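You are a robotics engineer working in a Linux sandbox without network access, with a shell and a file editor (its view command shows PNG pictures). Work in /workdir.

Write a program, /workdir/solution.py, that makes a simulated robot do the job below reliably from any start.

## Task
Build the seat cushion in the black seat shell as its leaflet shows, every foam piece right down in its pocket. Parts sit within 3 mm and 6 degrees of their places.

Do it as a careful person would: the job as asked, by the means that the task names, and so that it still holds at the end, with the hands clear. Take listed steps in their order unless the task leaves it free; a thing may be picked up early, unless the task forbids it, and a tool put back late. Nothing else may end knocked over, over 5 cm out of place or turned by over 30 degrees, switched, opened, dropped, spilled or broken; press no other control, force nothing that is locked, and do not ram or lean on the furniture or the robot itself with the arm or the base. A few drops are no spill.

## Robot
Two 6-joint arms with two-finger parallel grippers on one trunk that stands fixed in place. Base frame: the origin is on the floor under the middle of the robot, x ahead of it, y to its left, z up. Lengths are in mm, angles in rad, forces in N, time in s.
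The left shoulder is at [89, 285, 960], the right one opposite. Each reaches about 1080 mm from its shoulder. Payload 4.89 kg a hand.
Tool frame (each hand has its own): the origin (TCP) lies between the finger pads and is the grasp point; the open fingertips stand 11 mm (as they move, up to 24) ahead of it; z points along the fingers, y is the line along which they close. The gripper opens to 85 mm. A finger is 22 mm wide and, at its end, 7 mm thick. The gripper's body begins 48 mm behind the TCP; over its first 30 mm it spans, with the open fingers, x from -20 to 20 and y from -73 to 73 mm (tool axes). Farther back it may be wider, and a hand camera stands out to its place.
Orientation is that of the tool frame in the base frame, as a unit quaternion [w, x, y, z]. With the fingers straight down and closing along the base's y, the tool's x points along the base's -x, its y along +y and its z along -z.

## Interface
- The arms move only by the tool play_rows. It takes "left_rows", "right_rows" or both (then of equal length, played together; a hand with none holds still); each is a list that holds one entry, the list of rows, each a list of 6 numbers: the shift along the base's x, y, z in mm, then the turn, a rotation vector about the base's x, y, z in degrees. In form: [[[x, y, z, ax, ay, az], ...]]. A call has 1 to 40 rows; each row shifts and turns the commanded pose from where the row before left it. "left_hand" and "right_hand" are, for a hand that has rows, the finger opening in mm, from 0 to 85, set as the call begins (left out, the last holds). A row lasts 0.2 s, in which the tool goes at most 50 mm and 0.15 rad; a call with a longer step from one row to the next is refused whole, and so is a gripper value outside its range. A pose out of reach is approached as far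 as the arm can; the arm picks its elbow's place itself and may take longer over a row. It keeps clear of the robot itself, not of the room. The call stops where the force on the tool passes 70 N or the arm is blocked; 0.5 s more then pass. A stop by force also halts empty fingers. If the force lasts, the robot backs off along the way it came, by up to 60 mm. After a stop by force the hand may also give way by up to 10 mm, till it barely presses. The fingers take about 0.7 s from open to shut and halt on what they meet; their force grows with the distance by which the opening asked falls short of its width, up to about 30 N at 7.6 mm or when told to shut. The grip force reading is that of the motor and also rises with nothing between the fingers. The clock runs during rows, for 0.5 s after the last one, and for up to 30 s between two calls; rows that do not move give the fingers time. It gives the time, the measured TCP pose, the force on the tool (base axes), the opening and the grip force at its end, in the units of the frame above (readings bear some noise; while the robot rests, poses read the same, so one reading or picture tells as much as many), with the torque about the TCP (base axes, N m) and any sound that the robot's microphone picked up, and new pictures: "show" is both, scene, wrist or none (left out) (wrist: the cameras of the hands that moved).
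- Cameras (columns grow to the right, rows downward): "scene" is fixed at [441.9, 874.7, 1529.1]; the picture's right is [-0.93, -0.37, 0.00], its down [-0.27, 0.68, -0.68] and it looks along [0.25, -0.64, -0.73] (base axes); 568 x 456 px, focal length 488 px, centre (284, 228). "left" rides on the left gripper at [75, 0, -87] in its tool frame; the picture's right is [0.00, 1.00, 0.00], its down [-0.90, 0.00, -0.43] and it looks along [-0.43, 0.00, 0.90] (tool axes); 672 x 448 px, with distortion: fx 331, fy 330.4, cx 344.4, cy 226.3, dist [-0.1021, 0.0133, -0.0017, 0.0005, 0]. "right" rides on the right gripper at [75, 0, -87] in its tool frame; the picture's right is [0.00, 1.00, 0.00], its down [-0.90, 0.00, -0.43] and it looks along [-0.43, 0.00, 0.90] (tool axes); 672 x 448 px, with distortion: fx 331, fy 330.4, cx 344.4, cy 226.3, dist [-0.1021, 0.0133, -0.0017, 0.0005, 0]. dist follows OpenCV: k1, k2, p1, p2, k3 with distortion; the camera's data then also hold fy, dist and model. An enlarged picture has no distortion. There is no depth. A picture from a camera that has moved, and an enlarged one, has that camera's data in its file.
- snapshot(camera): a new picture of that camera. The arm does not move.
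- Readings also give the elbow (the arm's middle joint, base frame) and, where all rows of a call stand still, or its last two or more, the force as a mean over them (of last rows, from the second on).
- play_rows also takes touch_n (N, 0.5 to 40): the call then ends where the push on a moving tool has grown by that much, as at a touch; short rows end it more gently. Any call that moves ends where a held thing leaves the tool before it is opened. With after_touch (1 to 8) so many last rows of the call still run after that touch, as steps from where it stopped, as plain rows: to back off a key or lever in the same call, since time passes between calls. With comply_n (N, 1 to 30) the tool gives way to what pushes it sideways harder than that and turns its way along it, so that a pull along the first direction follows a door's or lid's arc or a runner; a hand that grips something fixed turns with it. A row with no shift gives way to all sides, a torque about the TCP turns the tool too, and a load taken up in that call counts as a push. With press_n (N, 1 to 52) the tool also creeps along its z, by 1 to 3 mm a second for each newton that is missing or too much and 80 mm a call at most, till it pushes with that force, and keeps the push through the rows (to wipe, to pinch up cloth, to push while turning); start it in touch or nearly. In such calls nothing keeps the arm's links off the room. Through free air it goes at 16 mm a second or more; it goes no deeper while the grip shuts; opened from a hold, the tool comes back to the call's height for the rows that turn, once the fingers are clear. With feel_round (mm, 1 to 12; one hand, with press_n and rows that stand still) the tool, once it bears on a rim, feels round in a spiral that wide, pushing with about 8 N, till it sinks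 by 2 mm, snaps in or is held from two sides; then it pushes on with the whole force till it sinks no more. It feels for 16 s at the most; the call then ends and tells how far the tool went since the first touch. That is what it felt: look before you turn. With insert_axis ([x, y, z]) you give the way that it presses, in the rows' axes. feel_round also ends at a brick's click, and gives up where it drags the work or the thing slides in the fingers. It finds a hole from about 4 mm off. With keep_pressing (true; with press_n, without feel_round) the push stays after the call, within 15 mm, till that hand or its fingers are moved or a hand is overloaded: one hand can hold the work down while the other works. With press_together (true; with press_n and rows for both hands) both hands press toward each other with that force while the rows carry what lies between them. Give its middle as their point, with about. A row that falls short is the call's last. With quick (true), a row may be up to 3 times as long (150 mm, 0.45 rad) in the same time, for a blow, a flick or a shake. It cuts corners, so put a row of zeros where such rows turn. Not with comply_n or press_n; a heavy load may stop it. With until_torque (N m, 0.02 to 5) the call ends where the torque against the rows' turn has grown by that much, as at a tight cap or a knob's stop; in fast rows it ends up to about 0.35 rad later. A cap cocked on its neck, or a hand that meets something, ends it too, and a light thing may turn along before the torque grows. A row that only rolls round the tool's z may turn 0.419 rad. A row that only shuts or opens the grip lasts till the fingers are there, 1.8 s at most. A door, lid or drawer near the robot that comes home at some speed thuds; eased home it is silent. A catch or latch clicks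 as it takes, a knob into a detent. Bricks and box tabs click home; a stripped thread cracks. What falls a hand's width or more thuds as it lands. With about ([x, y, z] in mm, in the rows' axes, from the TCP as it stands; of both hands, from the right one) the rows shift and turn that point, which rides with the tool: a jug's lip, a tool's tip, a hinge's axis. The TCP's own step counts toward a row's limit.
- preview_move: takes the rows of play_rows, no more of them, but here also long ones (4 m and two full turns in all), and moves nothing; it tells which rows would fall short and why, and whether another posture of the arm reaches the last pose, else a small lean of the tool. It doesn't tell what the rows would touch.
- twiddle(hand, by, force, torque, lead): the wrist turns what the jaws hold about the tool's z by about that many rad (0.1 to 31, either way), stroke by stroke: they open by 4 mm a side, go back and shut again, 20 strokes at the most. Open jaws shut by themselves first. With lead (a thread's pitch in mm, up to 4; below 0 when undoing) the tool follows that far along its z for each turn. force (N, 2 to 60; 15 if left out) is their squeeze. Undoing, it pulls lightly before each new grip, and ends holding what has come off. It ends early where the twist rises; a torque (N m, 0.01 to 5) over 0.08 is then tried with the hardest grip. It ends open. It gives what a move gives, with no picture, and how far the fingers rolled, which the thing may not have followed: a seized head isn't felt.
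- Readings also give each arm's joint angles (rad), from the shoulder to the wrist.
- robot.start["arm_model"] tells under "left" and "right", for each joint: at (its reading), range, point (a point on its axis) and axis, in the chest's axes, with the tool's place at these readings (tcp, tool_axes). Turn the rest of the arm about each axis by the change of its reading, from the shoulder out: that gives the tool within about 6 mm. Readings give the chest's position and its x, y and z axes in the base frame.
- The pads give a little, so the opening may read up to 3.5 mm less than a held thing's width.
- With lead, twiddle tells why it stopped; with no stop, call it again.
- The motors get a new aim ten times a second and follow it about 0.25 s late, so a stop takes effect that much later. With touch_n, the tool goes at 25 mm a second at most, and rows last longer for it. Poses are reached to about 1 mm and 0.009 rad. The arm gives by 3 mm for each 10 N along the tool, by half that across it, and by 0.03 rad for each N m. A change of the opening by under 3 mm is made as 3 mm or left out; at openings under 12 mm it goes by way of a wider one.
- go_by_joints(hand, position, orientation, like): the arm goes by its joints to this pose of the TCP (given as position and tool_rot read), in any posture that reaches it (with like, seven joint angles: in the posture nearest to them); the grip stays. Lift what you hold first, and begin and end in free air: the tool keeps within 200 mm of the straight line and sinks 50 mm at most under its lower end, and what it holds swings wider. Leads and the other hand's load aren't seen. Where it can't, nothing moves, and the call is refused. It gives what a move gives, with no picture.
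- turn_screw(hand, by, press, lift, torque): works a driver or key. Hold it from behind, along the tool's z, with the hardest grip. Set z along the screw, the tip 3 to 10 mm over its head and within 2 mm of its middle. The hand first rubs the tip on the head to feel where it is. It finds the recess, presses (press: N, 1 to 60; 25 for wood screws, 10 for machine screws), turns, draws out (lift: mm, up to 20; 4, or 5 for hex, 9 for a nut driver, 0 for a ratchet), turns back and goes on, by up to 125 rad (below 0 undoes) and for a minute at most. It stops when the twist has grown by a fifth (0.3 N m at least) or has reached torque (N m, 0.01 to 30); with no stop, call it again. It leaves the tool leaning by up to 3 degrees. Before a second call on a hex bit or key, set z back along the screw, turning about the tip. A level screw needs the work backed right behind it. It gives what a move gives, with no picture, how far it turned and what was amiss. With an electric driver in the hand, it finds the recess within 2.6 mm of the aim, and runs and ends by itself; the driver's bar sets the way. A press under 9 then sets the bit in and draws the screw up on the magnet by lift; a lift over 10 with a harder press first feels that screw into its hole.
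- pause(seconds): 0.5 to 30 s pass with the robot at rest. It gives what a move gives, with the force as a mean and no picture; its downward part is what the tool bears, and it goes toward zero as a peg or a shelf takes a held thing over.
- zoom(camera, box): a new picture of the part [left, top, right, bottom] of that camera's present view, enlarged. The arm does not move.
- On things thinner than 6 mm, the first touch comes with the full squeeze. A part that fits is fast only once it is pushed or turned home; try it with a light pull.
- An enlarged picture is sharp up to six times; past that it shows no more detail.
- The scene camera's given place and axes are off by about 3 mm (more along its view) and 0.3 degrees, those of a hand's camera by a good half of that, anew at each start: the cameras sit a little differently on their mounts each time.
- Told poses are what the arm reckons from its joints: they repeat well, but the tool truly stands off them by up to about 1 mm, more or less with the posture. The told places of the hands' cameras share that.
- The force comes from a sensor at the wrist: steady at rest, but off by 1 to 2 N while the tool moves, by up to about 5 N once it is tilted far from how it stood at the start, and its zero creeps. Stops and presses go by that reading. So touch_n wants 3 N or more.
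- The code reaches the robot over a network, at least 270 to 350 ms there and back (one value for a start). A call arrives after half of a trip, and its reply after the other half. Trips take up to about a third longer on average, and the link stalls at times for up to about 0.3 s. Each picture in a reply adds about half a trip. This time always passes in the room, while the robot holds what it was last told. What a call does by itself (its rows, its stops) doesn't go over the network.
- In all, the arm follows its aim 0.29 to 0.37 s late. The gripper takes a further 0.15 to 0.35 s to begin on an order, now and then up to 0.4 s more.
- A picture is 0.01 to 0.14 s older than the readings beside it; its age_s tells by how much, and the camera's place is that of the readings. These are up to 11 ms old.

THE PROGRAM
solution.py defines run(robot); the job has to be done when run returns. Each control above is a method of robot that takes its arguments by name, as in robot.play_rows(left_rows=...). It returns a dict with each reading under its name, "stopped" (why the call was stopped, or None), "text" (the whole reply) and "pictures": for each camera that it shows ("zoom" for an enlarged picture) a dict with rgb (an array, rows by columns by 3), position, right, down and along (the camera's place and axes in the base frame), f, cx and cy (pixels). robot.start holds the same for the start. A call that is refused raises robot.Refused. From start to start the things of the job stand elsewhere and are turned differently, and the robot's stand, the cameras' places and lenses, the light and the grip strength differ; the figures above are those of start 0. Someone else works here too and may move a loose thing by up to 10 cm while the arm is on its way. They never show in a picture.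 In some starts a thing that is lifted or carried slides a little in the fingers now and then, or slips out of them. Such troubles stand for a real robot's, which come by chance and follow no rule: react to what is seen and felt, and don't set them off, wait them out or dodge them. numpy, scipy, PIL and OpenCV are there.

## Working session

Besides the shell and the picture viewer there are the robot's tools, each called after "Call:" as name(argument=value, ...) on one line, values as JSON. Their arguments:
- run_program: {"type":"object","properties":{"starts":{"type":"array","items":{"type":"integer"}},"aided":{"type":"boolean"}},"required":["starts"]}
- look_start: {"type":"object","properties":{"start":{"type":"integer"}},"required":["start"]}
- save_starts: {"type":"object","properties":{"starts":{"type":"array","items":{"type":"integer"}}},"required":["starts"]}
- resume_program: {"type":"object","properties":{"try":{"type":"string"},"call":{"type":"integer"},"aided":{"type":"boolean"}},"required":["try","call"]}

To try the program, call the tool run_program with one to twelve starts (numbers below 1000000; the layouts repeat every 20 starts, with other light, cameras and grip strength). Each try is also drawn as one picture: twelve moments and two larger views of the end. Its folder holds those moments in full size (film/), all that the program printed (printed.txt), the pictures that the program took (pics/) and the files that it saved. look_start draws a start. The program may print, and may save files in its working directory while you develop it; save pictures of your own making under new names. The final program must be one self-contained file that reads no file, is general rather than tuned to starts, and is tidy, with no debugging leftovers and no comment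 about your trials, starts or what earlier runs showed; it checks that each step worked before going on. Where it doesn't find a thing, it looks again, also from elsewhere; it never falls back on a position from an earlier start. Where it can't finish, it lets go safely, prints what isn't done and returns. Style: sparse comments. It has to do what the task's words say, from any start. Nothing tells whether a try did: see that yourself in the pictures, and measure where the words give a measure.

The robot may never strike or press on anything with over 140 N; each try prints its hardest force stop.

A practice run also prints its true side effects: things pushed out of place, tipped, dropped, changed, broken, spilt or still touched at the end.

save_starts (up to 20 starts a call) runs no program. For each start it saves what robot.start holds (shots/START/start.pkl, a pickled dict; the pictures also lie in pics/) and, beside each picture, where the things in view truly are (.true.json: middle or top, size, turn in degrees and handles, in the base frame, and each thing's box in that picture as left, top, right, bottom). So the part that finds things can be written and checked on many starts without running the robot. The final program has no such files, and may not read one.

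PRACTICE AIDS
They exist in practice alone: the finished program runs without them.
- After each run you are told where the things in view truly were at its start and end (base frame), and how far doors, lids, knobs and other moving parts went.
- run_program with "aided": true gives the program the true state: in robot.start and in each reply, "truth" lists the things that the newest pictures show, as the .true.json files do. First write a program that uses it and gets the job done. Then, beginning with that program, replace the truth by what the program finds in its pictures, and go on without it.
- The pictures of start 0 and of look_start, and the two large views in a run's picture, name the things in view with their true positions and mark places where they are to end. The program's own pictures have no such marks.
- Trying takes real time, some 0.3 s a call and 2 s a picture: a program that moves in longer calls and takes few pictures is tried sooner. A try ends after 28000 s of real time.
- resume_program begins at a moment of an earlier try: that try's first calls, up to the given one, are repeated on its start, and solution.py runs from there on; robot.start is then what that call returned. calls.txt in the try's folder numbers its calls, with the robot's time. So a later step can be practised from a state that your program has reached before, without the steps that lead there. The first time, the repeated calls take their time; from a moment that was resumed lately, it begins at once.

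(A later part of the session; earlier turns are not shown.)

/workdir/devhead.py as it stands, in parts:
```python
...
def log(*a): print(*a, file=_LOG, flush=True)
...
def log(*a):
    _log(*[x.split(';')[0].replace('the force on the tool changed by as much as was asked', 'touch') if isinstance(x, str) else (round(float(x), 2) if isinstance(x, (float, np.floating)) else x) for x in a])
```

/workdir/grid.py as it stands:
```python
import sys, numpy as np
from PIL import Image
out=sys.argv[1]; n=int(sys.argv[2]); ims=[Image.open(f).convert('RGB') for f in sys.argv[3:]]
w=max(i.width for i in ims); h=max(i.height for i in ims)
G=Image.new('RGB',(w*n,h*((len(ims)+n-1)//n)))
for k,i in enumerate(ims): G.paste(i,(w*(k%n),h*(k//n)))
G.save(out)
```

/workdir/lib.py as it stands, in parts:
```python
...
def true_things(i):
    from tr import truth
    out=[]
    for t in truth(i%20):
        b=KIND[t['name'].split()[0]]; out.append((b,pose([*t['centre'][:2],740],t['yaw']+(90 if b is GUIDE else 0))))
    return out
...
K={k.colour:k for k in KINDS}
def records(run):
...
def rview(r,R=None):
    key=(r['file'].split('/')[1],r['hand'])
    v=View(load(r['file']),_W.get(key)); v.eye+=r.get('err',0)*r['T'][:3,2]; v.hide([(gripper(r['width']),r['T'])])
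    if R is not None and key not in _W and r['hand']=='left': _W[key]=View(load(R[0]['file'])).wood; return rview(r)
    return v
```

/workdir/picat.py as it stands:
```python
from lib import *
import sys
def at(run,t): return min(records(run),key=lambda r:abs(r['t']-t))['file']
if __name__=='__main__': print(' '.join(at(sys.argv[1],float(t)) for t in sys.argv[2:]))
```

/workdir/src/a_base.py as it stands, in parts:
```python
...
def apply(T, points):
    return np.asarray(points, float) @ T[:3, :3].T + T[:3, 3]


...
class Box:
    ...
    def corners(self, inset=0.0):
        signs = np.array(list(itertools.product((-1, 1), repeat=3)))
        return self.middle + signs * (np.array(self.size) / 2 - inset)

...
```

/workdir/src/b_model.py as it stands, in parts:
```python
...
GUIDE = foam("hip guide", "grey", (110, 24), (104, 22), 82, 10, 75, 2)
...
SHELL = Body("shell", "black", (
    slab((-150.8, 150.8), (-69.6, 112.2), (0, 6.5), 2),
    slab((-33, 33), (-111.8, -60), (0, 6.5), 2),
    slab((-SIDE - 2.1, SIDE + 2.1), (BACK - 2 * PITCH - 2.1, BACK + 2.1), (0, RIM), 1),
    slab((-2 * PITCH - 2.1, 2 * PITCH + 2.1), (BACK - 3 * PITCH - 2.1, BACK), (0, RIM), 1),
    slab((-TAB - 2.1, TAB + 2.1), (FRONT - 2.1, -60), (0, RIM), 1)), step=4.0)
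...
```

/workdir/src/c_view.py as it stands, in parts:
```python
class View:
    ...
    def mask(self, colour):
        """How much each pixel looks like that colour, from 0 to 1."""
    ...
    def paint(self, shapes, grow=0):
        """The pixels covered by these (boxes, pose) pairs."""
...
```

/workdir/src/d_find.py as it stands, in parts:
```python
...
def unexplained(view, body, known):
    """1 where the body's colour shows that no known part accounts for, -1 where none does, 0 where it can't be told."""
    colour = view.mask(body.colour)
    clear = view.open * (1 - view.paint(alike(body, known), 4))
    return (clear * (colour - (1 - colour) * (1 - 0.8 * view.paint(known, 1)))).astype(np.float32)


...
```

Call:
run_program(starts=[141,142,148,154], aided=true)

```text
start 141: the program ran to its end; ended at 574 s after 186 calls; force stops 0; side effects: none; picture: runs/010_start141/film.png
truly, at the start (base frame, mm): black seat shell middle [579.0, 160.0, 748.0], turned -90.0 degrees; green foam cell middle [555.0, 376.0, 768.0], turned 83.0 degrees; blue foam cell middle [562.0, 451.0, 765.0], turned -86.0 degrees; green foam cell middle [664.0, -146.0, 768.0], turned -102.0 degrees; green foam cell middle [644.0, 426.0, 768.0], turned 107.0 degrees; green foam cell middle [660.0, -44.0, 768.0], turned 158.0 degrees; yellow foam cell middle [461.0, 423.0, 762.0], turned 38.0 degrees; blue foam cell middle [466.0, 537.0, 765.0], turned -44.0 degrees; green foam cell middle [778.0, 74.0, 768.0], turned -155.0 degrees; blue foam cell middle [565.0, 546.0, 765.0], turned -161.0 degrees; yellow foam cell middle [768.0, -38.0, 762.0], turned -29.0 degrees; yellow foam cell middle [769.0, 207.0, 762.0], turned -6.0 degrees; blue foam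 cell middle [735.0, 528.0, 765.0], turned -18.0 degrees; grey hip guide middle [417.0, 90.0, 781.0], turned 14.0 degrees; grey hip guide middle [542.0, -115.0, 781.0], turned -86.0 degrees; orange knee pommel middle [867.0, -199.0, 782.0], turned 0.0 degrees
truly, at the end (base frame, mm): black seat shell middle [579.0, 160.0, 748.0], turned -90.0 degrees; green foam cell middle [555.0, 376.0, 768.0], turned 83.0 degrees; blue foam cell middle [657.0, 248.0, 771.0], turned -90.0 degrees; green foam cell middle [664.0, -146.0, 768.0], turned -102.0 degrees; green foam cell middle [644.0, 426.0, 768.0], turned 107.0 degrees; green foam cell middle [660.0, -44.0, 768.0], turned 158.0 degrees; yellow foam cell middle [461.0, 423.0, 762.0], turned 38.0 degrees; blue foam cell middle [466.0, 537.0, 765.0], turned -44.0 degrees; green foam cell middle [779.0, 89.0, 768.0], turned -159.0 degrees; blue foam cell middle [565.0, 546.0, 765.0], turned -161.0 degrees; yellow foam cell middle [658.0, 189.0, 768.0], turned -90.0 degrees; yellow foam cell middle [775.0, 282.0, 762.0], turned -6.0 degrees; blue foam cell middle [735.0, 528.0, 765.0], turned -18.0 degrees; grey hip guide middle [417.0, 90.0, 781.0], turned 14.0 degrees; grey hip guide middle [629.0, 292.0, 787.0], turned -90.0 degrees; orange knee pommel middle [492.0, 160.0, 788.0], turned -90.0 degrees

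start 142: the program ran to its end; ended at 1168 s after 439 calls; force stops 0; side effects: none; picture: runs/010_start142/film.png
truly, at the start (base frame, mm): black seat shell middle [579.0, 160.0, 748.0], turned -90.0 degrees; green foam cell middle [509.0, 356.0, 768.0], turned -80.0 degrees; blue foam cell middle [502.0, 547.0, 765.0], turned 104.0 degrees; green foam cell middle [703.0, -81.0, 768.0], turned 95.0 degrees; green foam cell middle [550.0, 444.0, 768.0], turned 54.0 degrees; green foam cell middle [419.0, 148.0, 768.0], turned -82.0 degrees; yellow foam cell middle [597.0, 361.0, 762.0], turned 7.0 degrees; blue foam cell middle [748.0, 127.0, 765.0], turned -113.0 degrees; green foam cell middle [601.0, -87.0, 768.0], turned -81.0 degrees; blue foam cell middle [448.0, 445.0, 765.0], turned -151.0 degrees; yellow foam cell middle [462.0, -39.0, 762.0], turned -174.0 degrees; yellow foam cell middle [714.0, 511.0, 762.0], turned 27.0 degrees; blue foam cell middle [730.0, 410.0, 765.0], turned -13.0 degrees; grey hip guide middle [516.0, -178.0, 781.0], turned -33.0 degrees; grey hip guide middle [839.0, -112.0, 781.0], turned -167.0 degrees; orange knee pommel middle [706.0, -158.0, 782.0], turned -150.0 degrees
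truly, at the end (base frame, mm): black seat shell middle [579.0, 160.0, 748.0], turned -90.0 degrees; green foam cell middle [509.0, 356.0, 768.0], turned -80.0 degrees; blue foam cell middle [502.0, 547.0, 765.0], turned 104.0 degrees; green foam cell middle [703.0, -81.0, 768.0], turned 95.0 degrees; green foam cell middle [550.0, 444.0, 768.0], turned 54.0 degrees; green foam cell middle [419.0, 148.0, 768.0], turned -82.0 degrees; yellow foam cell middle [694.0, 361.0, 762.0], turned 168.0 degrees; blue foam cell middle [658.0, 247.0, 771.0], turned -90.0 degrees; green foam cell middle [601.0, -87.0, 768.0], turned -81.0 degrees; blue foam cell middle [448.0, 445.0, 765.0], turned -151.0 degrees; yellow foam cell middle [658.0, 189.0, 768.0], turned -180.0 degrees; yellow foam cell middle [714.0, 511.0, 762.0], turned 27.0 degrees; blue foam cell middle [731.0, 411.0, 765.0], turned -14.0 degrees; grey hip guide middle [650.0, 292.0, 793.0], turned -90.0 degrees; grey hip guide middle [778.0, 180.0, 781.0], turned -90.0 degrees; orange knee pommel middle [706.0, -158.0, 782.0], turned -150.0 degrees
Not done: a hip guide couldn't be put in its pocket. Not in their pockets: yellow cell, blue cell, green cell, yellow cell, blue cell, green cell, green cell, blue cell, green cell, green cell, hip guide, hip guide, knee pommel.

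start 148: the program ran to its end; ended at 694 s after 218 calls; force stops 0; side effects: none; picture: runs/010_start148/film.png
truly, at the start (base frame, mm): black seat shell middle [726.0, 156.0, 748.0], turned -97.0 degrees; green foam cell middle [551.0, 53.0, 768.0], turned -79.0 degrees; blue foam cell middle [533.0, 272.0, 765.0], turned -139.0 degrees; green foam cell middle [536.0, -49.0, 768.0], turned -148.0 degrees; green foam cell middle [863.0, 528.0, 768.0], turned 14.0 degrees; green foam cell middle [828.0, -192.0, 768.0], turned 86.0 degrees; yellow foam cell middle [835.0, 402.0, 762.0], turned 62.0 degrees; blue foam cell middle [622.0, 453.0, 765.0], turned 107.0 degrees; green foam cell middle [659.0, -192.0, 768.0], turned 91.0 degrees; blue foam cell middle [556.0, 541.0, 765.0], turned -35.0 degrees; yellow foam cell middle [522.0, 175.0, 762.0], turned 149.0 degrees; yellow foam cell middle [742.0, 387.0, 762.0], turned -96.0 degrees; blue foam cell middle [769.0, 542.0, 765.0], turned 142.0 degrees; grey hip guide middle [744.0, -124.0, 781.0], turned -157.0 degrees; grey hip guide middle [562.0, -162.0, 781.0], turned 63.0 degrees; orange knee pommel middle [905.0, -157.0, 782.0], turned 172.0 degrees
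truly, at the end (base frame, mm): black seat shell middle [726.0, 156.0, 748.0], turned -97.0 degrees; green foam cell middle [551.0, 53.0, 768.0], turned -79.0 degrees; blue foam cell middle [533.0, 272.0, 765.0], turned -139.0 degrees; green foam cell middle [536.0, -49.0, 768.0], turned -148.0 degrees; green foam cell middle [863.0, 528.0, 768.0], turned 14.0 degrees; green foam cell middle [828.0, -192.0, 768.0], turned 86.0 degrees; yellow foam cell middle [835.0, 402.0, 762.0], turned 62.0 degrees; blue foam cell middle [622.0, 453.0, 765.0], turned 107.0 degrees; green foam cell middle [659.0, -192.0, 768.0], turned 91.0 degrees; blue foam cell middle [815.0, 233.0, 771.0], turned 83.0 degrees; yellow foam cell middle [522.0, 175.0, 762.0], turned 149.0 degrees; yellow foam cell middle [808.0, 175.0, 768.0], turned 173.0 degrees; blue foam cell middle [769.0, 542.0, 765.0], turned 142.0 degrees; grey hip guide middle [744.0, -124.0, 781.0], turned -157.0 degrees; grey hip guide middle [791.0, 280.0, 787.0], turned 83.0 degrees; orange knee pommel middle [640.0, 167.0, 788.0], turned -97.0 degrees

start 154: the program ran to its end; ended at 801 s after 245 calls; force stops 3, the hardest at 82 N; side effects: cushion guide on the floor; cushion pommel on the floor; picture: runs/010_start154/film.png
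truly, at the start (base frame, mm): black seat shell middle [629.0, 210.0, 748.0], turned -90.0 degrees; green foam cell middle [560.0, 471.0, 768.0], turned 94.0 degrees; blue foam cell middle [802.0, 344.0, 765.0], turned -20.0 degrees; green foam cell middle [505.0, 16.0, 768.0], turned 91.0 degrees; green foam cell middle [844.0, 591.0, 768.0], turned 87.0 degrees; green foam cell middle [490.0, -162.0, 768.0], turned -171.0 degrees; yellow foam cell middle [698.0, 416.0, 762.0], turned -36.0 degrees; blue foam cell middle [633.0, 599.0, 765.0], turned -75.0 degrees; green foam cell middle [732.0, -138.0, 768.0], turned 68.0 degrees; blue foam cell middle [500.0, 589.0, 765.0], turned -162.0 degrees; yellow foam cell middle [703.0, 0.0, 762.0], turned 54.0 degrees; yellow foam cell middle [796.0, 483.0, 762.0], turned 109.0 degrees; blue foam cell middle [714.0, 561.0, 765.0], turned -163.0 degrees; grey hip guide middle [824.0, 3.0, 781.0], turned -27.0 degrees; grey hip guide middle [615.0, -83.0, 781.0], turned -70.0 degrees; orange knee pommel middle [814.0, -126.0, 782.0], turned 40.0 degrees
truly, at the end (base frame, mm): black seat shell middle [629.0, 210.0, 748.0], turned -90.0 degrees; green foam cell middle [560.0, 471.0, 768.0], turned 94.0 degrees; blue foam cell middle [708.0, 297.0, 771.0], turned 180.0 degrees; green foam cell middle [505.0, 16.0, 768.0], turned 91.0 degrees; green foam cell middle [844.0, 591.0, 768.0], turned 87.0 degrees; green foam cell middle [490.0, -162.0, 768.0], turned -171.0 degrees; yellow foam cell middle [708.0, 239.0, 768.0], turned 90.0 degrees; blue foam cell middle [633.0, 599.0, 765.0], turned -75.0 degrees; green foam cell middle [732.0, -138.0, 768.0], turned 68.0 degrees; blue foam cell middle [500.0, 589.0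, 765.0], turned -162.0 degrees; yellow foam cell middle [703.0, -1.0, 762.0], turned 54.0 degrees; yellow foam cell middle [798.0, 483.0, 762.0], turned 110.0 degrees; blue foam cell middle [714.0, 561.0, 765.0], turned -163.0 degrees; grey hip guide middle [679.0, 341.0, 787.0], turned -90.0 degrees; orange knee pommel middle [491.0, 157.0, 17.0], turned 90.0 degrees; brown parcel tape roll middle [1055.0, -90.0, 764.0], turned -90.0 degrees
Not done: no knee pommel was found. Not in their pockets: yellow cell, blue cell, green cell, yellow cell, blue cell, green cell, green cell, blue cell, green cell, green cell, hip guide, knee pommel.
```

```bash
cd /workdir && cat > ev.py <<'E'
import sys,glob,re
for r in sorted(glob.glob(f'runs/{sys.argv[1]}*')):
    t=0; print('==',r); lo,hi=(float(sys.argv[2]),float(sys.argv[3])) if len(sys.argv)>3 else (0,1e9)
    for l in open(r+'/log.txt'):
        if l.startswith('  pic'): t=round(float(l.split()[2]))
        if lo<=t<=hi and (l.startswith(('DROP','refind','!FAULT','!rescue','level','   lying','   hover','!doubt')) or 'False' in l and 'seat' in l or 'stopped' in l and 'touch' not in l and 'left the tool' not in l or len(sys.argv)>4):
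            print(t,re.sub(r'(\.\d)\d+',r'\1',re.sub(r'\s+',' ',l.replace('np.float64','').replace('array','')))[:170])
E
python ev.py 010_start154; python ev.py 010_start142 | head -60
```

```text
== runs/010_start154
8 level 742.9 740.3 [-0.2 -0.2 0.9] 
50 !FAULT drop blue 0.3 -23 
50 DROPPED blue cell [735.6 310.9 898.6 -13.9 -23.3] 
75  lying blue [830.1 352.8 770.3 ] [815.3 357.0 768.1 133.1 -17.3 105.5 ] lean 103.1 1.0 244 0.9 
75 !rescue blue lean 103.1 ('left', ([850.4, 347.7 , 768.4, -14.9 , 0. ]), 1, 36, 66) 
80  hover [-0.4 1.2 0.2] 0.9 139 
124  lying blue [779.3 287.5 768.1] [762.6 297.0 768.2 -59. 102.3 -81.3] lean 102.8 1.0 391 0.9 
124 !rescue blue lean 102.8 ('left', ([793.5, 279.3, 770.0, 150.1, 30. ]), 0, 36, 66) 
132  hover [ 9.6 3.2 -1.0] 0.9 140 
212 !FAULT drop yellow 0.2 0 
212 DROPPED yellow cell [696.7 350.1 891.3 -25.9 0. ] 
236  lying yellow [724.7 475. 765.6 ] [ 739.8 460.6 768.8 -104.8 57.7 80.4] lean 104.3 0.9 251 0.9 
236 !rescue yellow lean 104.3 ('left', ([723.0, 488.4, 770.8 , -58.6, 30. ]), 0, 36, 66) 
242  hover [ 0.1 5. -2.4] 0.9 105 
319 !FAULT drop grey 0.8 0 
319 DROPPED hip guide [667.5 285.9 923.9 2.4 0. ] 
347  lying grey [852.2 276.0 793.2] [ 865.9 270.2 839.7 126.4 -126.3 1.2 ] lean 178.5 0.3 136 0.4 
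347  lying grey [624.1 358.1 776.7] [664.1 365.2 767.5 58.1 -80.0 -58.7] lean 92.9 0.9 473 0.9 
347 !rescue grey lean 92.9 ('left', ([624.6, 396.4, 758.6, -92.7, -40. ]), 1, 82, 85) 
358  hover [0.9 6.0 2.4] 0.9 124 
382  stopped: fell short [442.1 314.2 852.3 -0.2 34.4] 82.8 [-0.3 -0.7 -1.3] 
417  stopped: fell short [287.2 613.4 903.7 -49.0 1.0] 40.5 [ 14. -29.2 3.1] 
417  stopped: fell short [287.6 615. 903.4 -48.7 0.7] 39.5 [ 25.6 -51.9 -1.2] 
417  stopped: stopped in row 3 (left hand): the force on the tool passed its limit at 82 N (the readings are from after the stop) [286.8 614.3 902.9 -49.5 0.7] 41.2 [-0.5 -9.
417  stopped: stopped in row 8 (left hand): the force on the tool passed its limit at 79 N (the readings are from after the stop) [304.2 612.3 903.3 -8.6 2.3] 39.5 [ 8.1 -2.4
417  stopped: stopped in row 7 (left hand): the force on the tool passed its limit at 82 N (the readings are from after the stop) [316.5 617.4 903.9 21.6 3.8 ] 41.5 [10.9 -2.
417  stopped: fell short [291. 619.3 905.5 131.5 -1.3] 42.8 [30.5 -8.3 -2. ] 
417  stopped: fell short [811.1 4.8 905.7 65.2 1.1] 40.8 [ 0.6 0.1 -0.2] 
490 !FAULT drop orange 0.3 0 
490 DROPPED knee pommel [705.3 4.4 920.3 55.4 0. ] 
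516  lying orange [782.7 163.5 766.0] [761.7 144.8 761.2 50.0 95.8 93.4] lean 91.6 1.0 326 0.9 
516 !rescue orange lean 91.6 ('left', ([ 805.5, 175.8, 767.4 , -144.7, 30. ]), 0, 46, 76) 
528  hover [ 1.4 4.6 -5.4] 0.7 98 
627  lying orange [1011.8 -96.4 763.6] [1004.8 -113.0 773.9 81.5 131.8 81.5] lean 124.3 0.4 112 0.7 
627  lying orange [ 988.9 -208.4 763.4] [ 980.8 -220.7 780.9 92.5 128.1 62.1] lean 135.9 0.3 70 0.6 
639  lying orange [1010.2 -106.8 767.2] [1008.8 -119.2 776.4 76.3 144.8 66.6] lean 135.6 0.3 93 0.6 
639  lying orange [ 987.4 -211.4 765.8] [ 984.2 -218.9 775.1 108.5 115.6 61.0] lean 136.7 0.3 69 0.5 
656  lying orange [1010.3 548.4 761.0] [1036.6 561.5 719.2 40.1 -10.3 -78.4] lean 38.1 0.2 47 0.5 
656  lying orange [1005.4 544.9 766.9] [1028.0 560.9 732.0 40.8 -8.4 -71.8] lean 38.8 0.2 61 0.5 
676  lying orange [ 988.7 -202.7 762.7] [1029.1 -226.4 707.5 -46.6 -6.6 66.2] lean 44.3 0.3 70 0.6 
676  lying orange [1017.9 -93.5 760.2] [1011.8 -116.2 768.3 -110.8 59.4 -7.3] lean 125.6 0.3 82 0.7 
746  lying orange [1012.0 -95.3 763.3] [1004.3 -115.3 776.1 80.4 134.2 80.5] lean 125.4 0.3 105 0.7 
746  lying orange [ 987.5 -205.8 765.4] [1017.9 -230.8 726.6 -56.2 10.9 77.8] lean 52.6 0.3 69 0.6 
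759  lying orange [1011.7 -105.5 764.1] [1017.7 -123.7 767.3 -69.1 -139.0 -78.3] lean 126.1 0.3 97 0.6 
759  lying orange [ 987.9 -210.5 766.4] [ 982.8 -220.7 776.9 -97.8 89.3 -6.4] lean 132.3 0.3 78 0.5 
776  lying orange [1009.0 549.7 761.7] [1035.2 563.7 727.9 42.5 -12.4 -75.4] lean 40.9 0.2 44 0.5 
776  lying orange [1003.8 548.6 767.5] [1031.5 501.9 729.4 -74.5 31.4 51.4] lean 77.6 0.2 62 0.5 
797  lying orange [ 992.5 -194.7 761.5] [1009.3 -238.7 726.5 -14.6 -71.2 -114.0] lean 59.6 0.3 78 0.5 
797  lying orange [1018.8 -95.2 760.5] [1007.4 -110.9 769.8 81.0 129.8 80.2] lean 124.2 0.3 87 0.6 
== runs/010_start142
7 level 740.5 740.6 [-0.7 -0.3 0.8] 
47 !FAULT drop blue 0.5 -33 
47 DROPPED blue cell [668.8 230.6 898.5 -11.0 -33.4] 
71  lying blue [535.1 208.7 778.3] [547.9 192.5 777.3 -94.9 33.1 85.9] lean 88.0 0.9 324 0.9 
71 !rescue blue lean 88.0 ('left', ([525.8, 222.5, 783.5, -54. , 40. ]), 0, 36, 66) 
79  hover [0.7 1.2 0.0] 0.9 126 
151 !FAULT drop yellow 0.4 0 
151 DROPPED yellow cell [623.5 282.2 891.8 3.6 0. ] 
174  lying yellow [687.7 360.6 765.6] [692.1 361.6 740.9 0.2 -0.4 -12.0] lean 0.5 0.9 233 0.9 
219 !FAULT askew grey 
241  seat grey [ 8.3 0.4 4.8 0.0 -4.2 -0.3] 0.9 87 False 
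244  seat grey [10.2 0.8 3.3 0.9 -5.9 0. ] 0.8 88 False 
250  seat grey [10.4 0.9 4.4 0.6 -5.9 0.1] 0.9 102 False 
253 refind [576.9 159.6 740.6 -0. -0. -90.0] [576.9 161.0 741.5 0.1 0.0 -90.0] 0.8 288 
266  lying grey [616.1 291.8 791.0] [629.3 291.3 825.4 0.6 174.5 6.5] lean 173.1 0.4 195 0.6 
266  lying grey [815.2 290.1 788.6] [792.8 268.1 822.6 100.5 119.2 55.1] lean 138.5 0.4 115 0.5 
```

View /workdir/runs/010_start154/film.png

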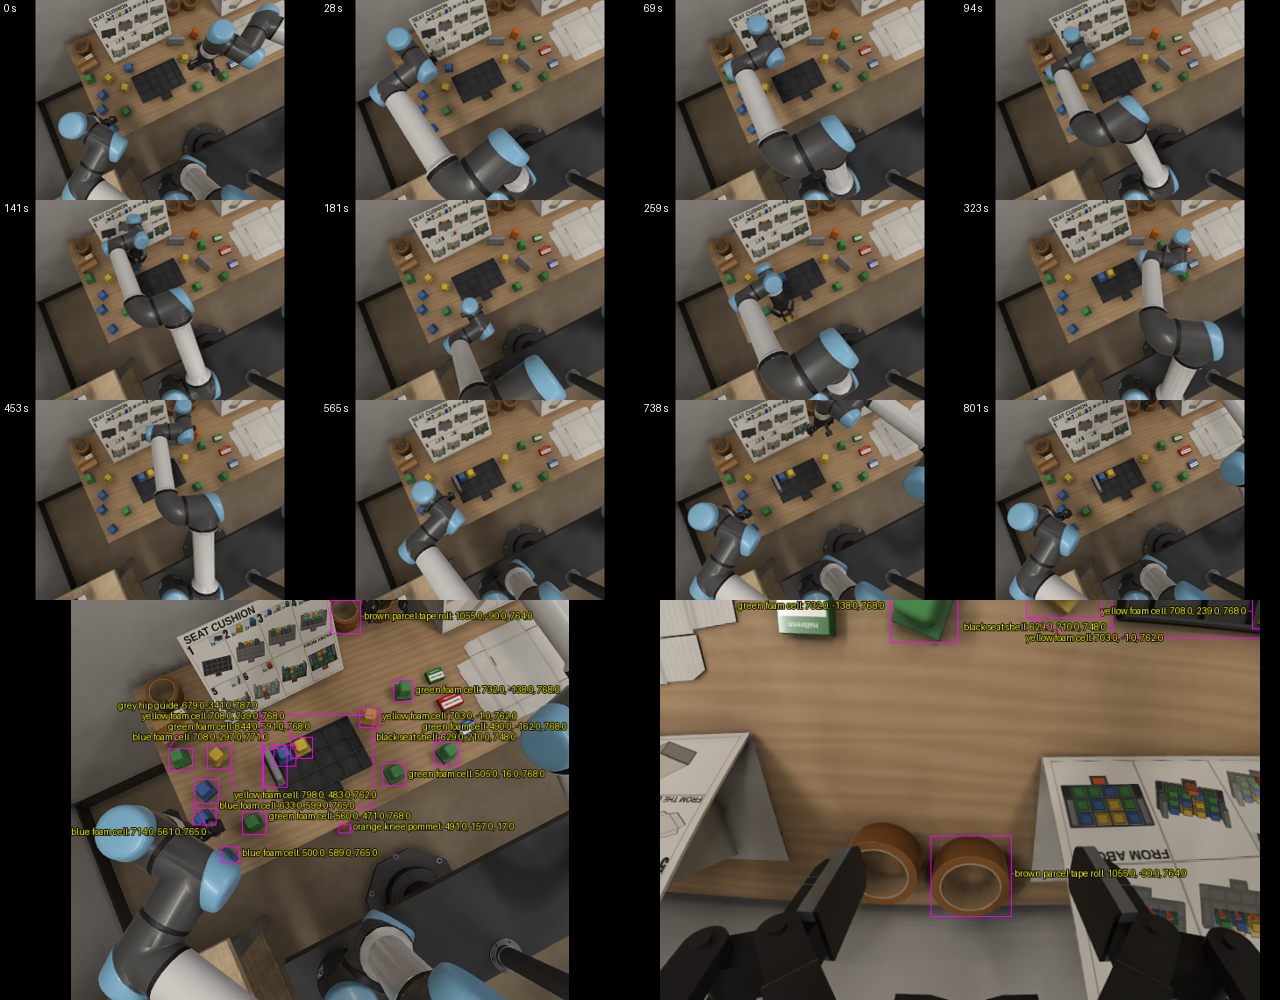

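```bash
cd /workdir && python ev.py 010_start154 355 420 all; python ev.py 010_start154 516 575 all; grep -n "" runs/010_start154/calls.txt | awk '$2>355 && $2<450' | cut -d: -f2- | tr '\n' ';' | sed 's/ s play_rows//g'
```

```text
== runs/010_start154
358  pic left 358.3 rescue [624.6 396.4 871.3 -92.7 -40. ] 
358  hover [0.9 6.0 2.4] 0.9 124 
358  stopped: stopped in row 29 (left hand): touch [626.8 397.3 761.3 -92.6 -39.8 ] 85.2 [-2.3 0. 1.3] 
358  shut 82.8 37.0 
382  pic left 381.8 observe [443.1 313.5 875.2 0. 34.7] 
382  stopped: fell short [442.1 314.2 852.3 -0.2 34.4] 82.8 [-0.3 -0.7 -1.3] 
382  set down 86.8 [443.1 313.5 765.4 0. 34.7] True 
392  pic left 391.6 observe [393.1 193.5 872.4 0. 34.7] 
392  set down -9.0 [393.1 193.5 765.4 0. 34.7] True 
392 !examine grey [394.2 197.6 795.3] 
409  pic left 409.0 observe [334.2 327.6 940.3 0. 0. ] 
412  pic left 412.0 observe [444.2 197.6 940.3 0. 0. ] 
415  pic left 414.6 observe [334.2 67.6 940.3 0. 0. ] 
417  pic left 417.3 observe [354.2 197.6 940.3 0. 0. ] 
417  shell [ 0.2 -0.2 -0.7 -0. 0.1 -0.0] 0.8 117 [0.2 0.5 0.4] 
417 plan hip guide ('left', ([284.1, 622.1, 815.3, -47.8, 0. ]), True, (2.5)) 
417  stopped: fell short [287.2 613.4 903.7 -49.0 1.0] 40.5 [ 14. -29.2 3.1] 
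417  stopped: fell short [287.6 615. 903.4 -48.7 0.7] 39.5 [ 25.6 -51.9 -1.2] 
417  stopped: stopped in row 3 (left hand): the force on the tool passed its limit at 82 N (the readings are from after the stop) [286.8 614.3 902.9 -49.5 0.7] 41.2 [-0.5 -9.
417 plan hip guide ('left', ([284.1, 622.1, 815.3, 132.1, 0. ]), True, (3.1)) 
417  stopped: stopped in row 8 (left hand): the force on the tool passed its limit at 79 N (the readings are from after the stop) [304.2 612.3 903.3 -8.6 2.3] 39.5 [ 8.1 -2.4
417  stopped: stopped in row 7 (left hand): the force on the tool passed its limit at 82 N (the readings are from after the stop) [316.5 617.4 903.9 21.6 3.8 ] 41.5 [10.9 -2.
417  stopped: fell short [291. 619.3 905.5 131.5 -1.3] 42.8 [30.5 -8.3 -2. ] 
417 plan hip guide ('left', ([818.8 , 1.1, 815.3, 63.6, 0. ]), True, (4.0)) 
417  stopped: fell short [811.1 4.8 905.7 65.2 1.1] 40.8 [ 0.6 0.1 -0.2] 
== runs/010_start154
516  pic right 515.6 observe [665.3 4.4 940.3 0. 0. ] 
516  shell [-2.0 3.9 3.2 0.1 0.0 0.1 ] 0.9 347 [0.1 0.1 0.2] 
516  lying orange [782.7 163.5 766.0] [761.7 144.8 761.2 50.0 95.8 93.4] lean 91.6 1.0 326 0.9 
516 !rescue orange lean 91.6 ('left', ([ 805.5, 175.8, 767.4 , -144.7, 30. ]), 0, 46, 76) 
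528  pic left 527.7 rescue [ 805.5 175.8 871.3 -144.7 30. ] 
528  hover [ 1.4 4.6 -5.4] 0.7 98 
528  shut 46.0 36.6 
547  pic left 547.4 observe [410.4 157.6 906.7 0. -56.1] 
547  set down -11.6 [410.4 157.6 795.9 0. -56.1] False 
561  pic left 560.8 observe [410.4 157.6 877.9 0. -56.1] 
561 plan knee pommel None 
565  pic left 564.6 observe [ 558.4 449.8 1000.3 0. 0. ] 
568  pic left 567.8 observe [ 758.4 449.8 1000.3 0. 0. ] 
571  pic left 571.3 observe [ 758.4 209.8 1000.3 0. 0. ] 
575  pic left 574.7 observe [ 758.4 -30.2 1000.3 0. 0. ] 
114 358.3;115 365.6;116 367.0;117 369.4;118 370.6;119 372.8;120 381.8;121 385.0;122 391.6;123 399.2;124 401.4;125 403.0;126 405.0;127 406.6;128 409.0;129 412.0;130 414.6;131 417.3;132 421.6;133 423.3;134 424.7;135 427.3;136 429.8;137 434.3;138 439.7;139 441.5;140 444.1;141 447.7;142 449.3;
```

```bash
cd /workdir && python grid.py view/g.png 2 $(python picat.py runs/010_start154 358 382 417 545)
```

```text
(no output)
```

View /workdir/view/g.png

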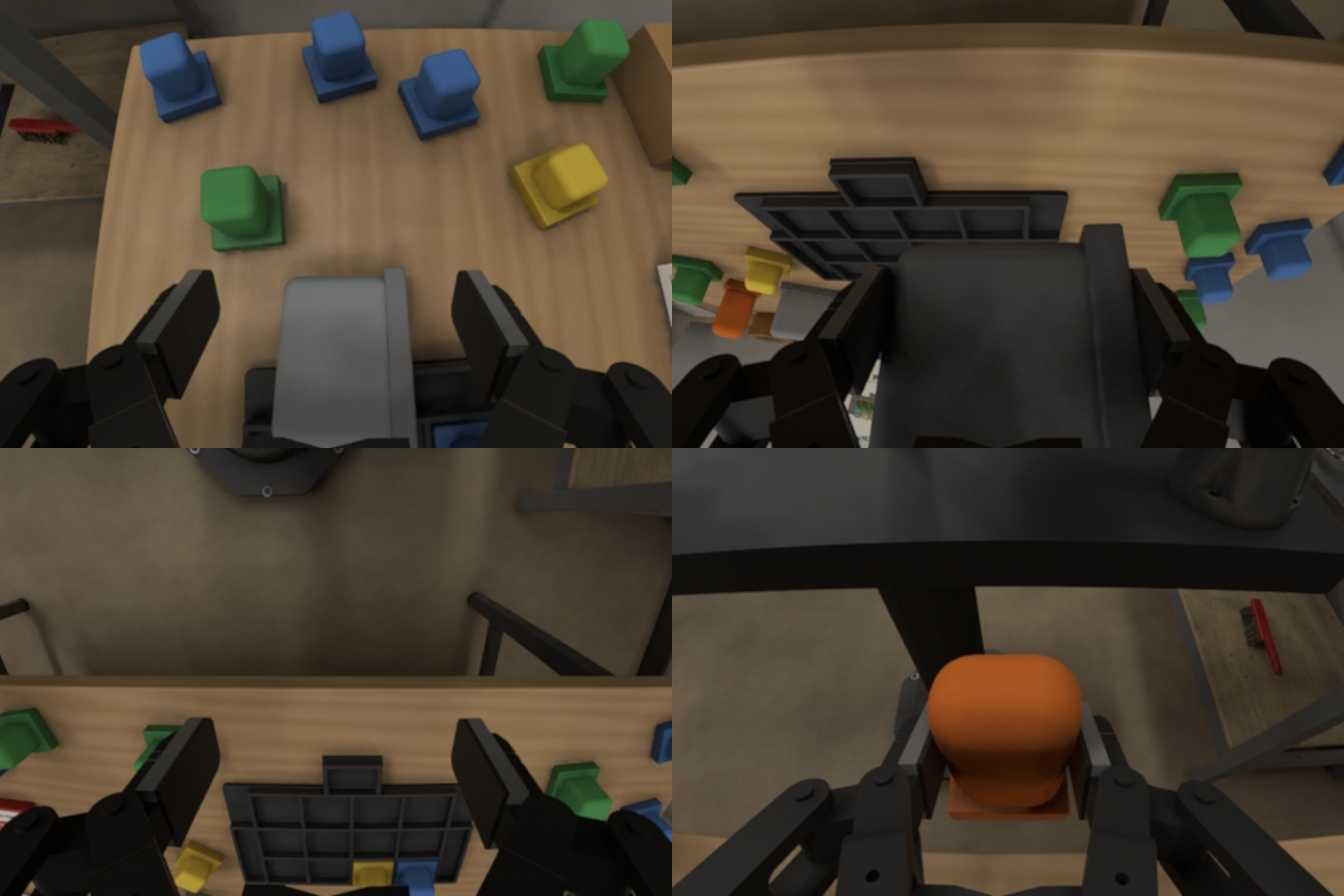

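```bash
cd /workdir && python ev.py 010_start142 260 700 | cut -c1-150 | head -40; cat > t13.py <<'E'
from lib import *
import sys
run=sys.argv[1]; R=records(run); t=float(sys.argv[2]); kind=K[sys.argv[3]]; k=int(np.argmin([abs(r['t']-t) for r in R])); ims=[]
for r in R[k-3:k+1]:
    v=rview(r,R); known=[(K[c].boxes,r['shell']@p) for c,p in r['seated']]+[(K[c].boxes,p) for c,p in r['loose'] if c!=kind.colour]
    e=unexplained(v,kind,known); im=np.clip(v.rgb*1.5,0,255).astype(np.uint8); m=np.repeat((e[...,None]*127+128).astype(np.uint8),3,2)
    ims.append(np.hstack([im,m]))
Image.fromarray(cv2.resize(np.vstack([np.hstack(ims[:2]),np.hstack(ims[2:])]),None,fx=.62,fy=.62,interpolation=cv2.INTER_AREA)).save('view/g.png')
E
python t13.py runs/010_start142 266 grey
```

```text
== runs/010_start142
266  lying grey [616.1 291.8 791.0] [629.3 291.3 825.4 0.6 174.5 6.5] lean 173.1 0.4 195 0.6 
266  lying grey [815.2 290.1 788.6] [792.8 268.1 822.6 100.5 119.2 55.1] lean 138.5 0.4 115 0.5 
```

View /workdir/view/g.png

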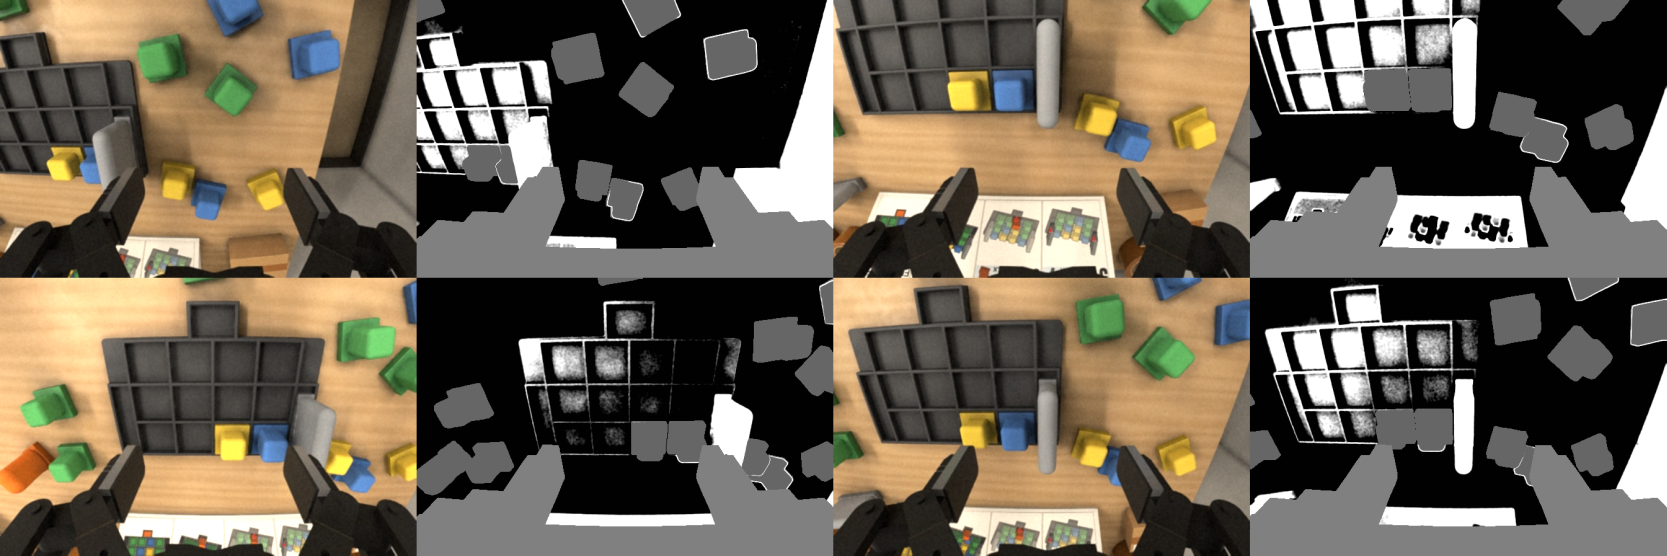

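```bash
cd /workdir && cat > t14.py <<'E'
from lib import *
B=[]
for run in sorted(glob.glob('runs/009*')+glob.glob('runs/008*')+glob.glob('runs/010*')):
    s=int(run[-3:]); S=[T for b,T in true_things(s) if b is SHELL][0]
    l=[l for l in open(run+'/log.txt') if l.startswith('close')][0]; x=[float(a) for a in re.findall(r'-?\d+\.?\d*',l)][:3]; B.append(np.array(x)-S[:3,3])
B=np.array(B); print(B.T.round(1)); print(np.corrcoef(B.T)[0,2],np.polyfit(B[:,2],B[:,0],1))
for run in sorted(glob.glob('runs/009*')):
    R=records(run); r=R[0]; v=rview(r,R); S=R[8]['shell']; m=cv2.erode(v.paint([(SHELL.boxes,S)]),np.ones((9,9)))&v.open&(1-v.paint([(K[c].boxes,p) for c,p in R[8]['loose']],4)); a=np.percentile(v.light[m>0],[10,50,90,99])
    r=R[-2]; v=rview(r,R); g=[(GUIDE.boxes[1:],r['shell']@p) for c,p in r['seated'] if c=='grey']; m=cv2.erode(v.paint(g),np.ones((7,7)))&v.open&(v.mask('white')+v.mask('grey')+v.mask('black')>.5); b=np.percentile(v.light[m>0],[3,10,25,50,90])
    print(run[-3:],a,b)
# how far guides and pommel lie outside the hull of cells and shell
for i in range(20):
    TT=true_things(i); S=[T for b,T in TT if b is SHELL][0]; H=cv2.convexHull(np.vstack([apply(S,SHELL.boxes[0].corners())[:,:2]]+[T[:2,3] for b,T in TT if b.turns==4]).astype(np.float32))
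    print([round(-cv2.pointPolygonTest(H,tuple(T[:2,3]),True)) for b,T in TT if b.turns==2],end=' ')
E
python t14.py
```

```text
[[ 2.9 -0.   0.4 -2.7  2.4  0.4  0.4 -2.2  1.9 -0.2 -0.9 -4.5 -2.9  0.8 -1.2 -4.4 -2.3 -1.9 -4.8]
 [-0.2 -1.   0.2 -0.7 -0.8 -0.1 -1.6  0.9  1.8  0.7 -0.3 -0.6 -1.2 -0.9 -1.   0.9  0.8  1.7 -2.3]
 [ 2.2  2.   3.8 -0.5  0.1  1.  -2.6 -0.6  0.4 -1.4  1.2  5.4 -1.1 -1.4  2.7  1.   0.5 -1.2  2.9]]
-0.21374344224188493 [-0.24 -0.81]
120 [0.21 0.35 0.42 0.49] [0.16 0.21 0.35 0.52 0.96]
123 [0.22 0.35 0.43 0.49] [0.26 0.3  0.39 0.53 0.96]
124 [0.25 0.39 0.47 0.5 ] [0.22 0.27 0.47 0.64 1.02]
125 [0.23 0.38 0.46 0.5 ] [0.2  0.25 0.37 0.54 0.93]
126 [0.24 0.37 0.46 0.5 ] [0.22 0.26 0.4  0.55 0.94]
128 [0.23 0.35 0.45 0.52] [0.2  0.26 0.38 0.55 0.9 ]
129 [0.22 0.37 0.45 0.51] [0.2  0.25 0.39 0.55 0.91]
130 [0.23 0.38 0.46 0.5 ] [0.22 0.26 0.39 0.54 0.94]
131 [0.24 0.37 0.46 0.51] [0.21 0.26 0.39 0.57 0.98]
133 [0.23 0.37 0.47 0.53] [0.32 0.41 0.53 0.76 1.07]
136 [0.23 0.37 0.45 0.5 ] [0.2  0.26 0.41 0.59 1.  ]
139 [0.23 0.37 0.45 0.53] [0.38 0.48 0.63 0.85 1.01]
[92, -81, -22] [82, 65, 183] [114, 139, 77] [153, -23, 126] [-3, 54, -56] [36, -59, 99] [116, 43, 135] [40, 94, 33] [-68, 54, 75] [138, 80, -9] [98, -15, -76] [-68, -103, -1] [-19, 145, 85] [-30, 38, -11] [70, -66, 79] [125, 89, -2] [13, 57, 162] [91, 148, 139] [-19, -56, 84] [164, 9, 113] 
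```

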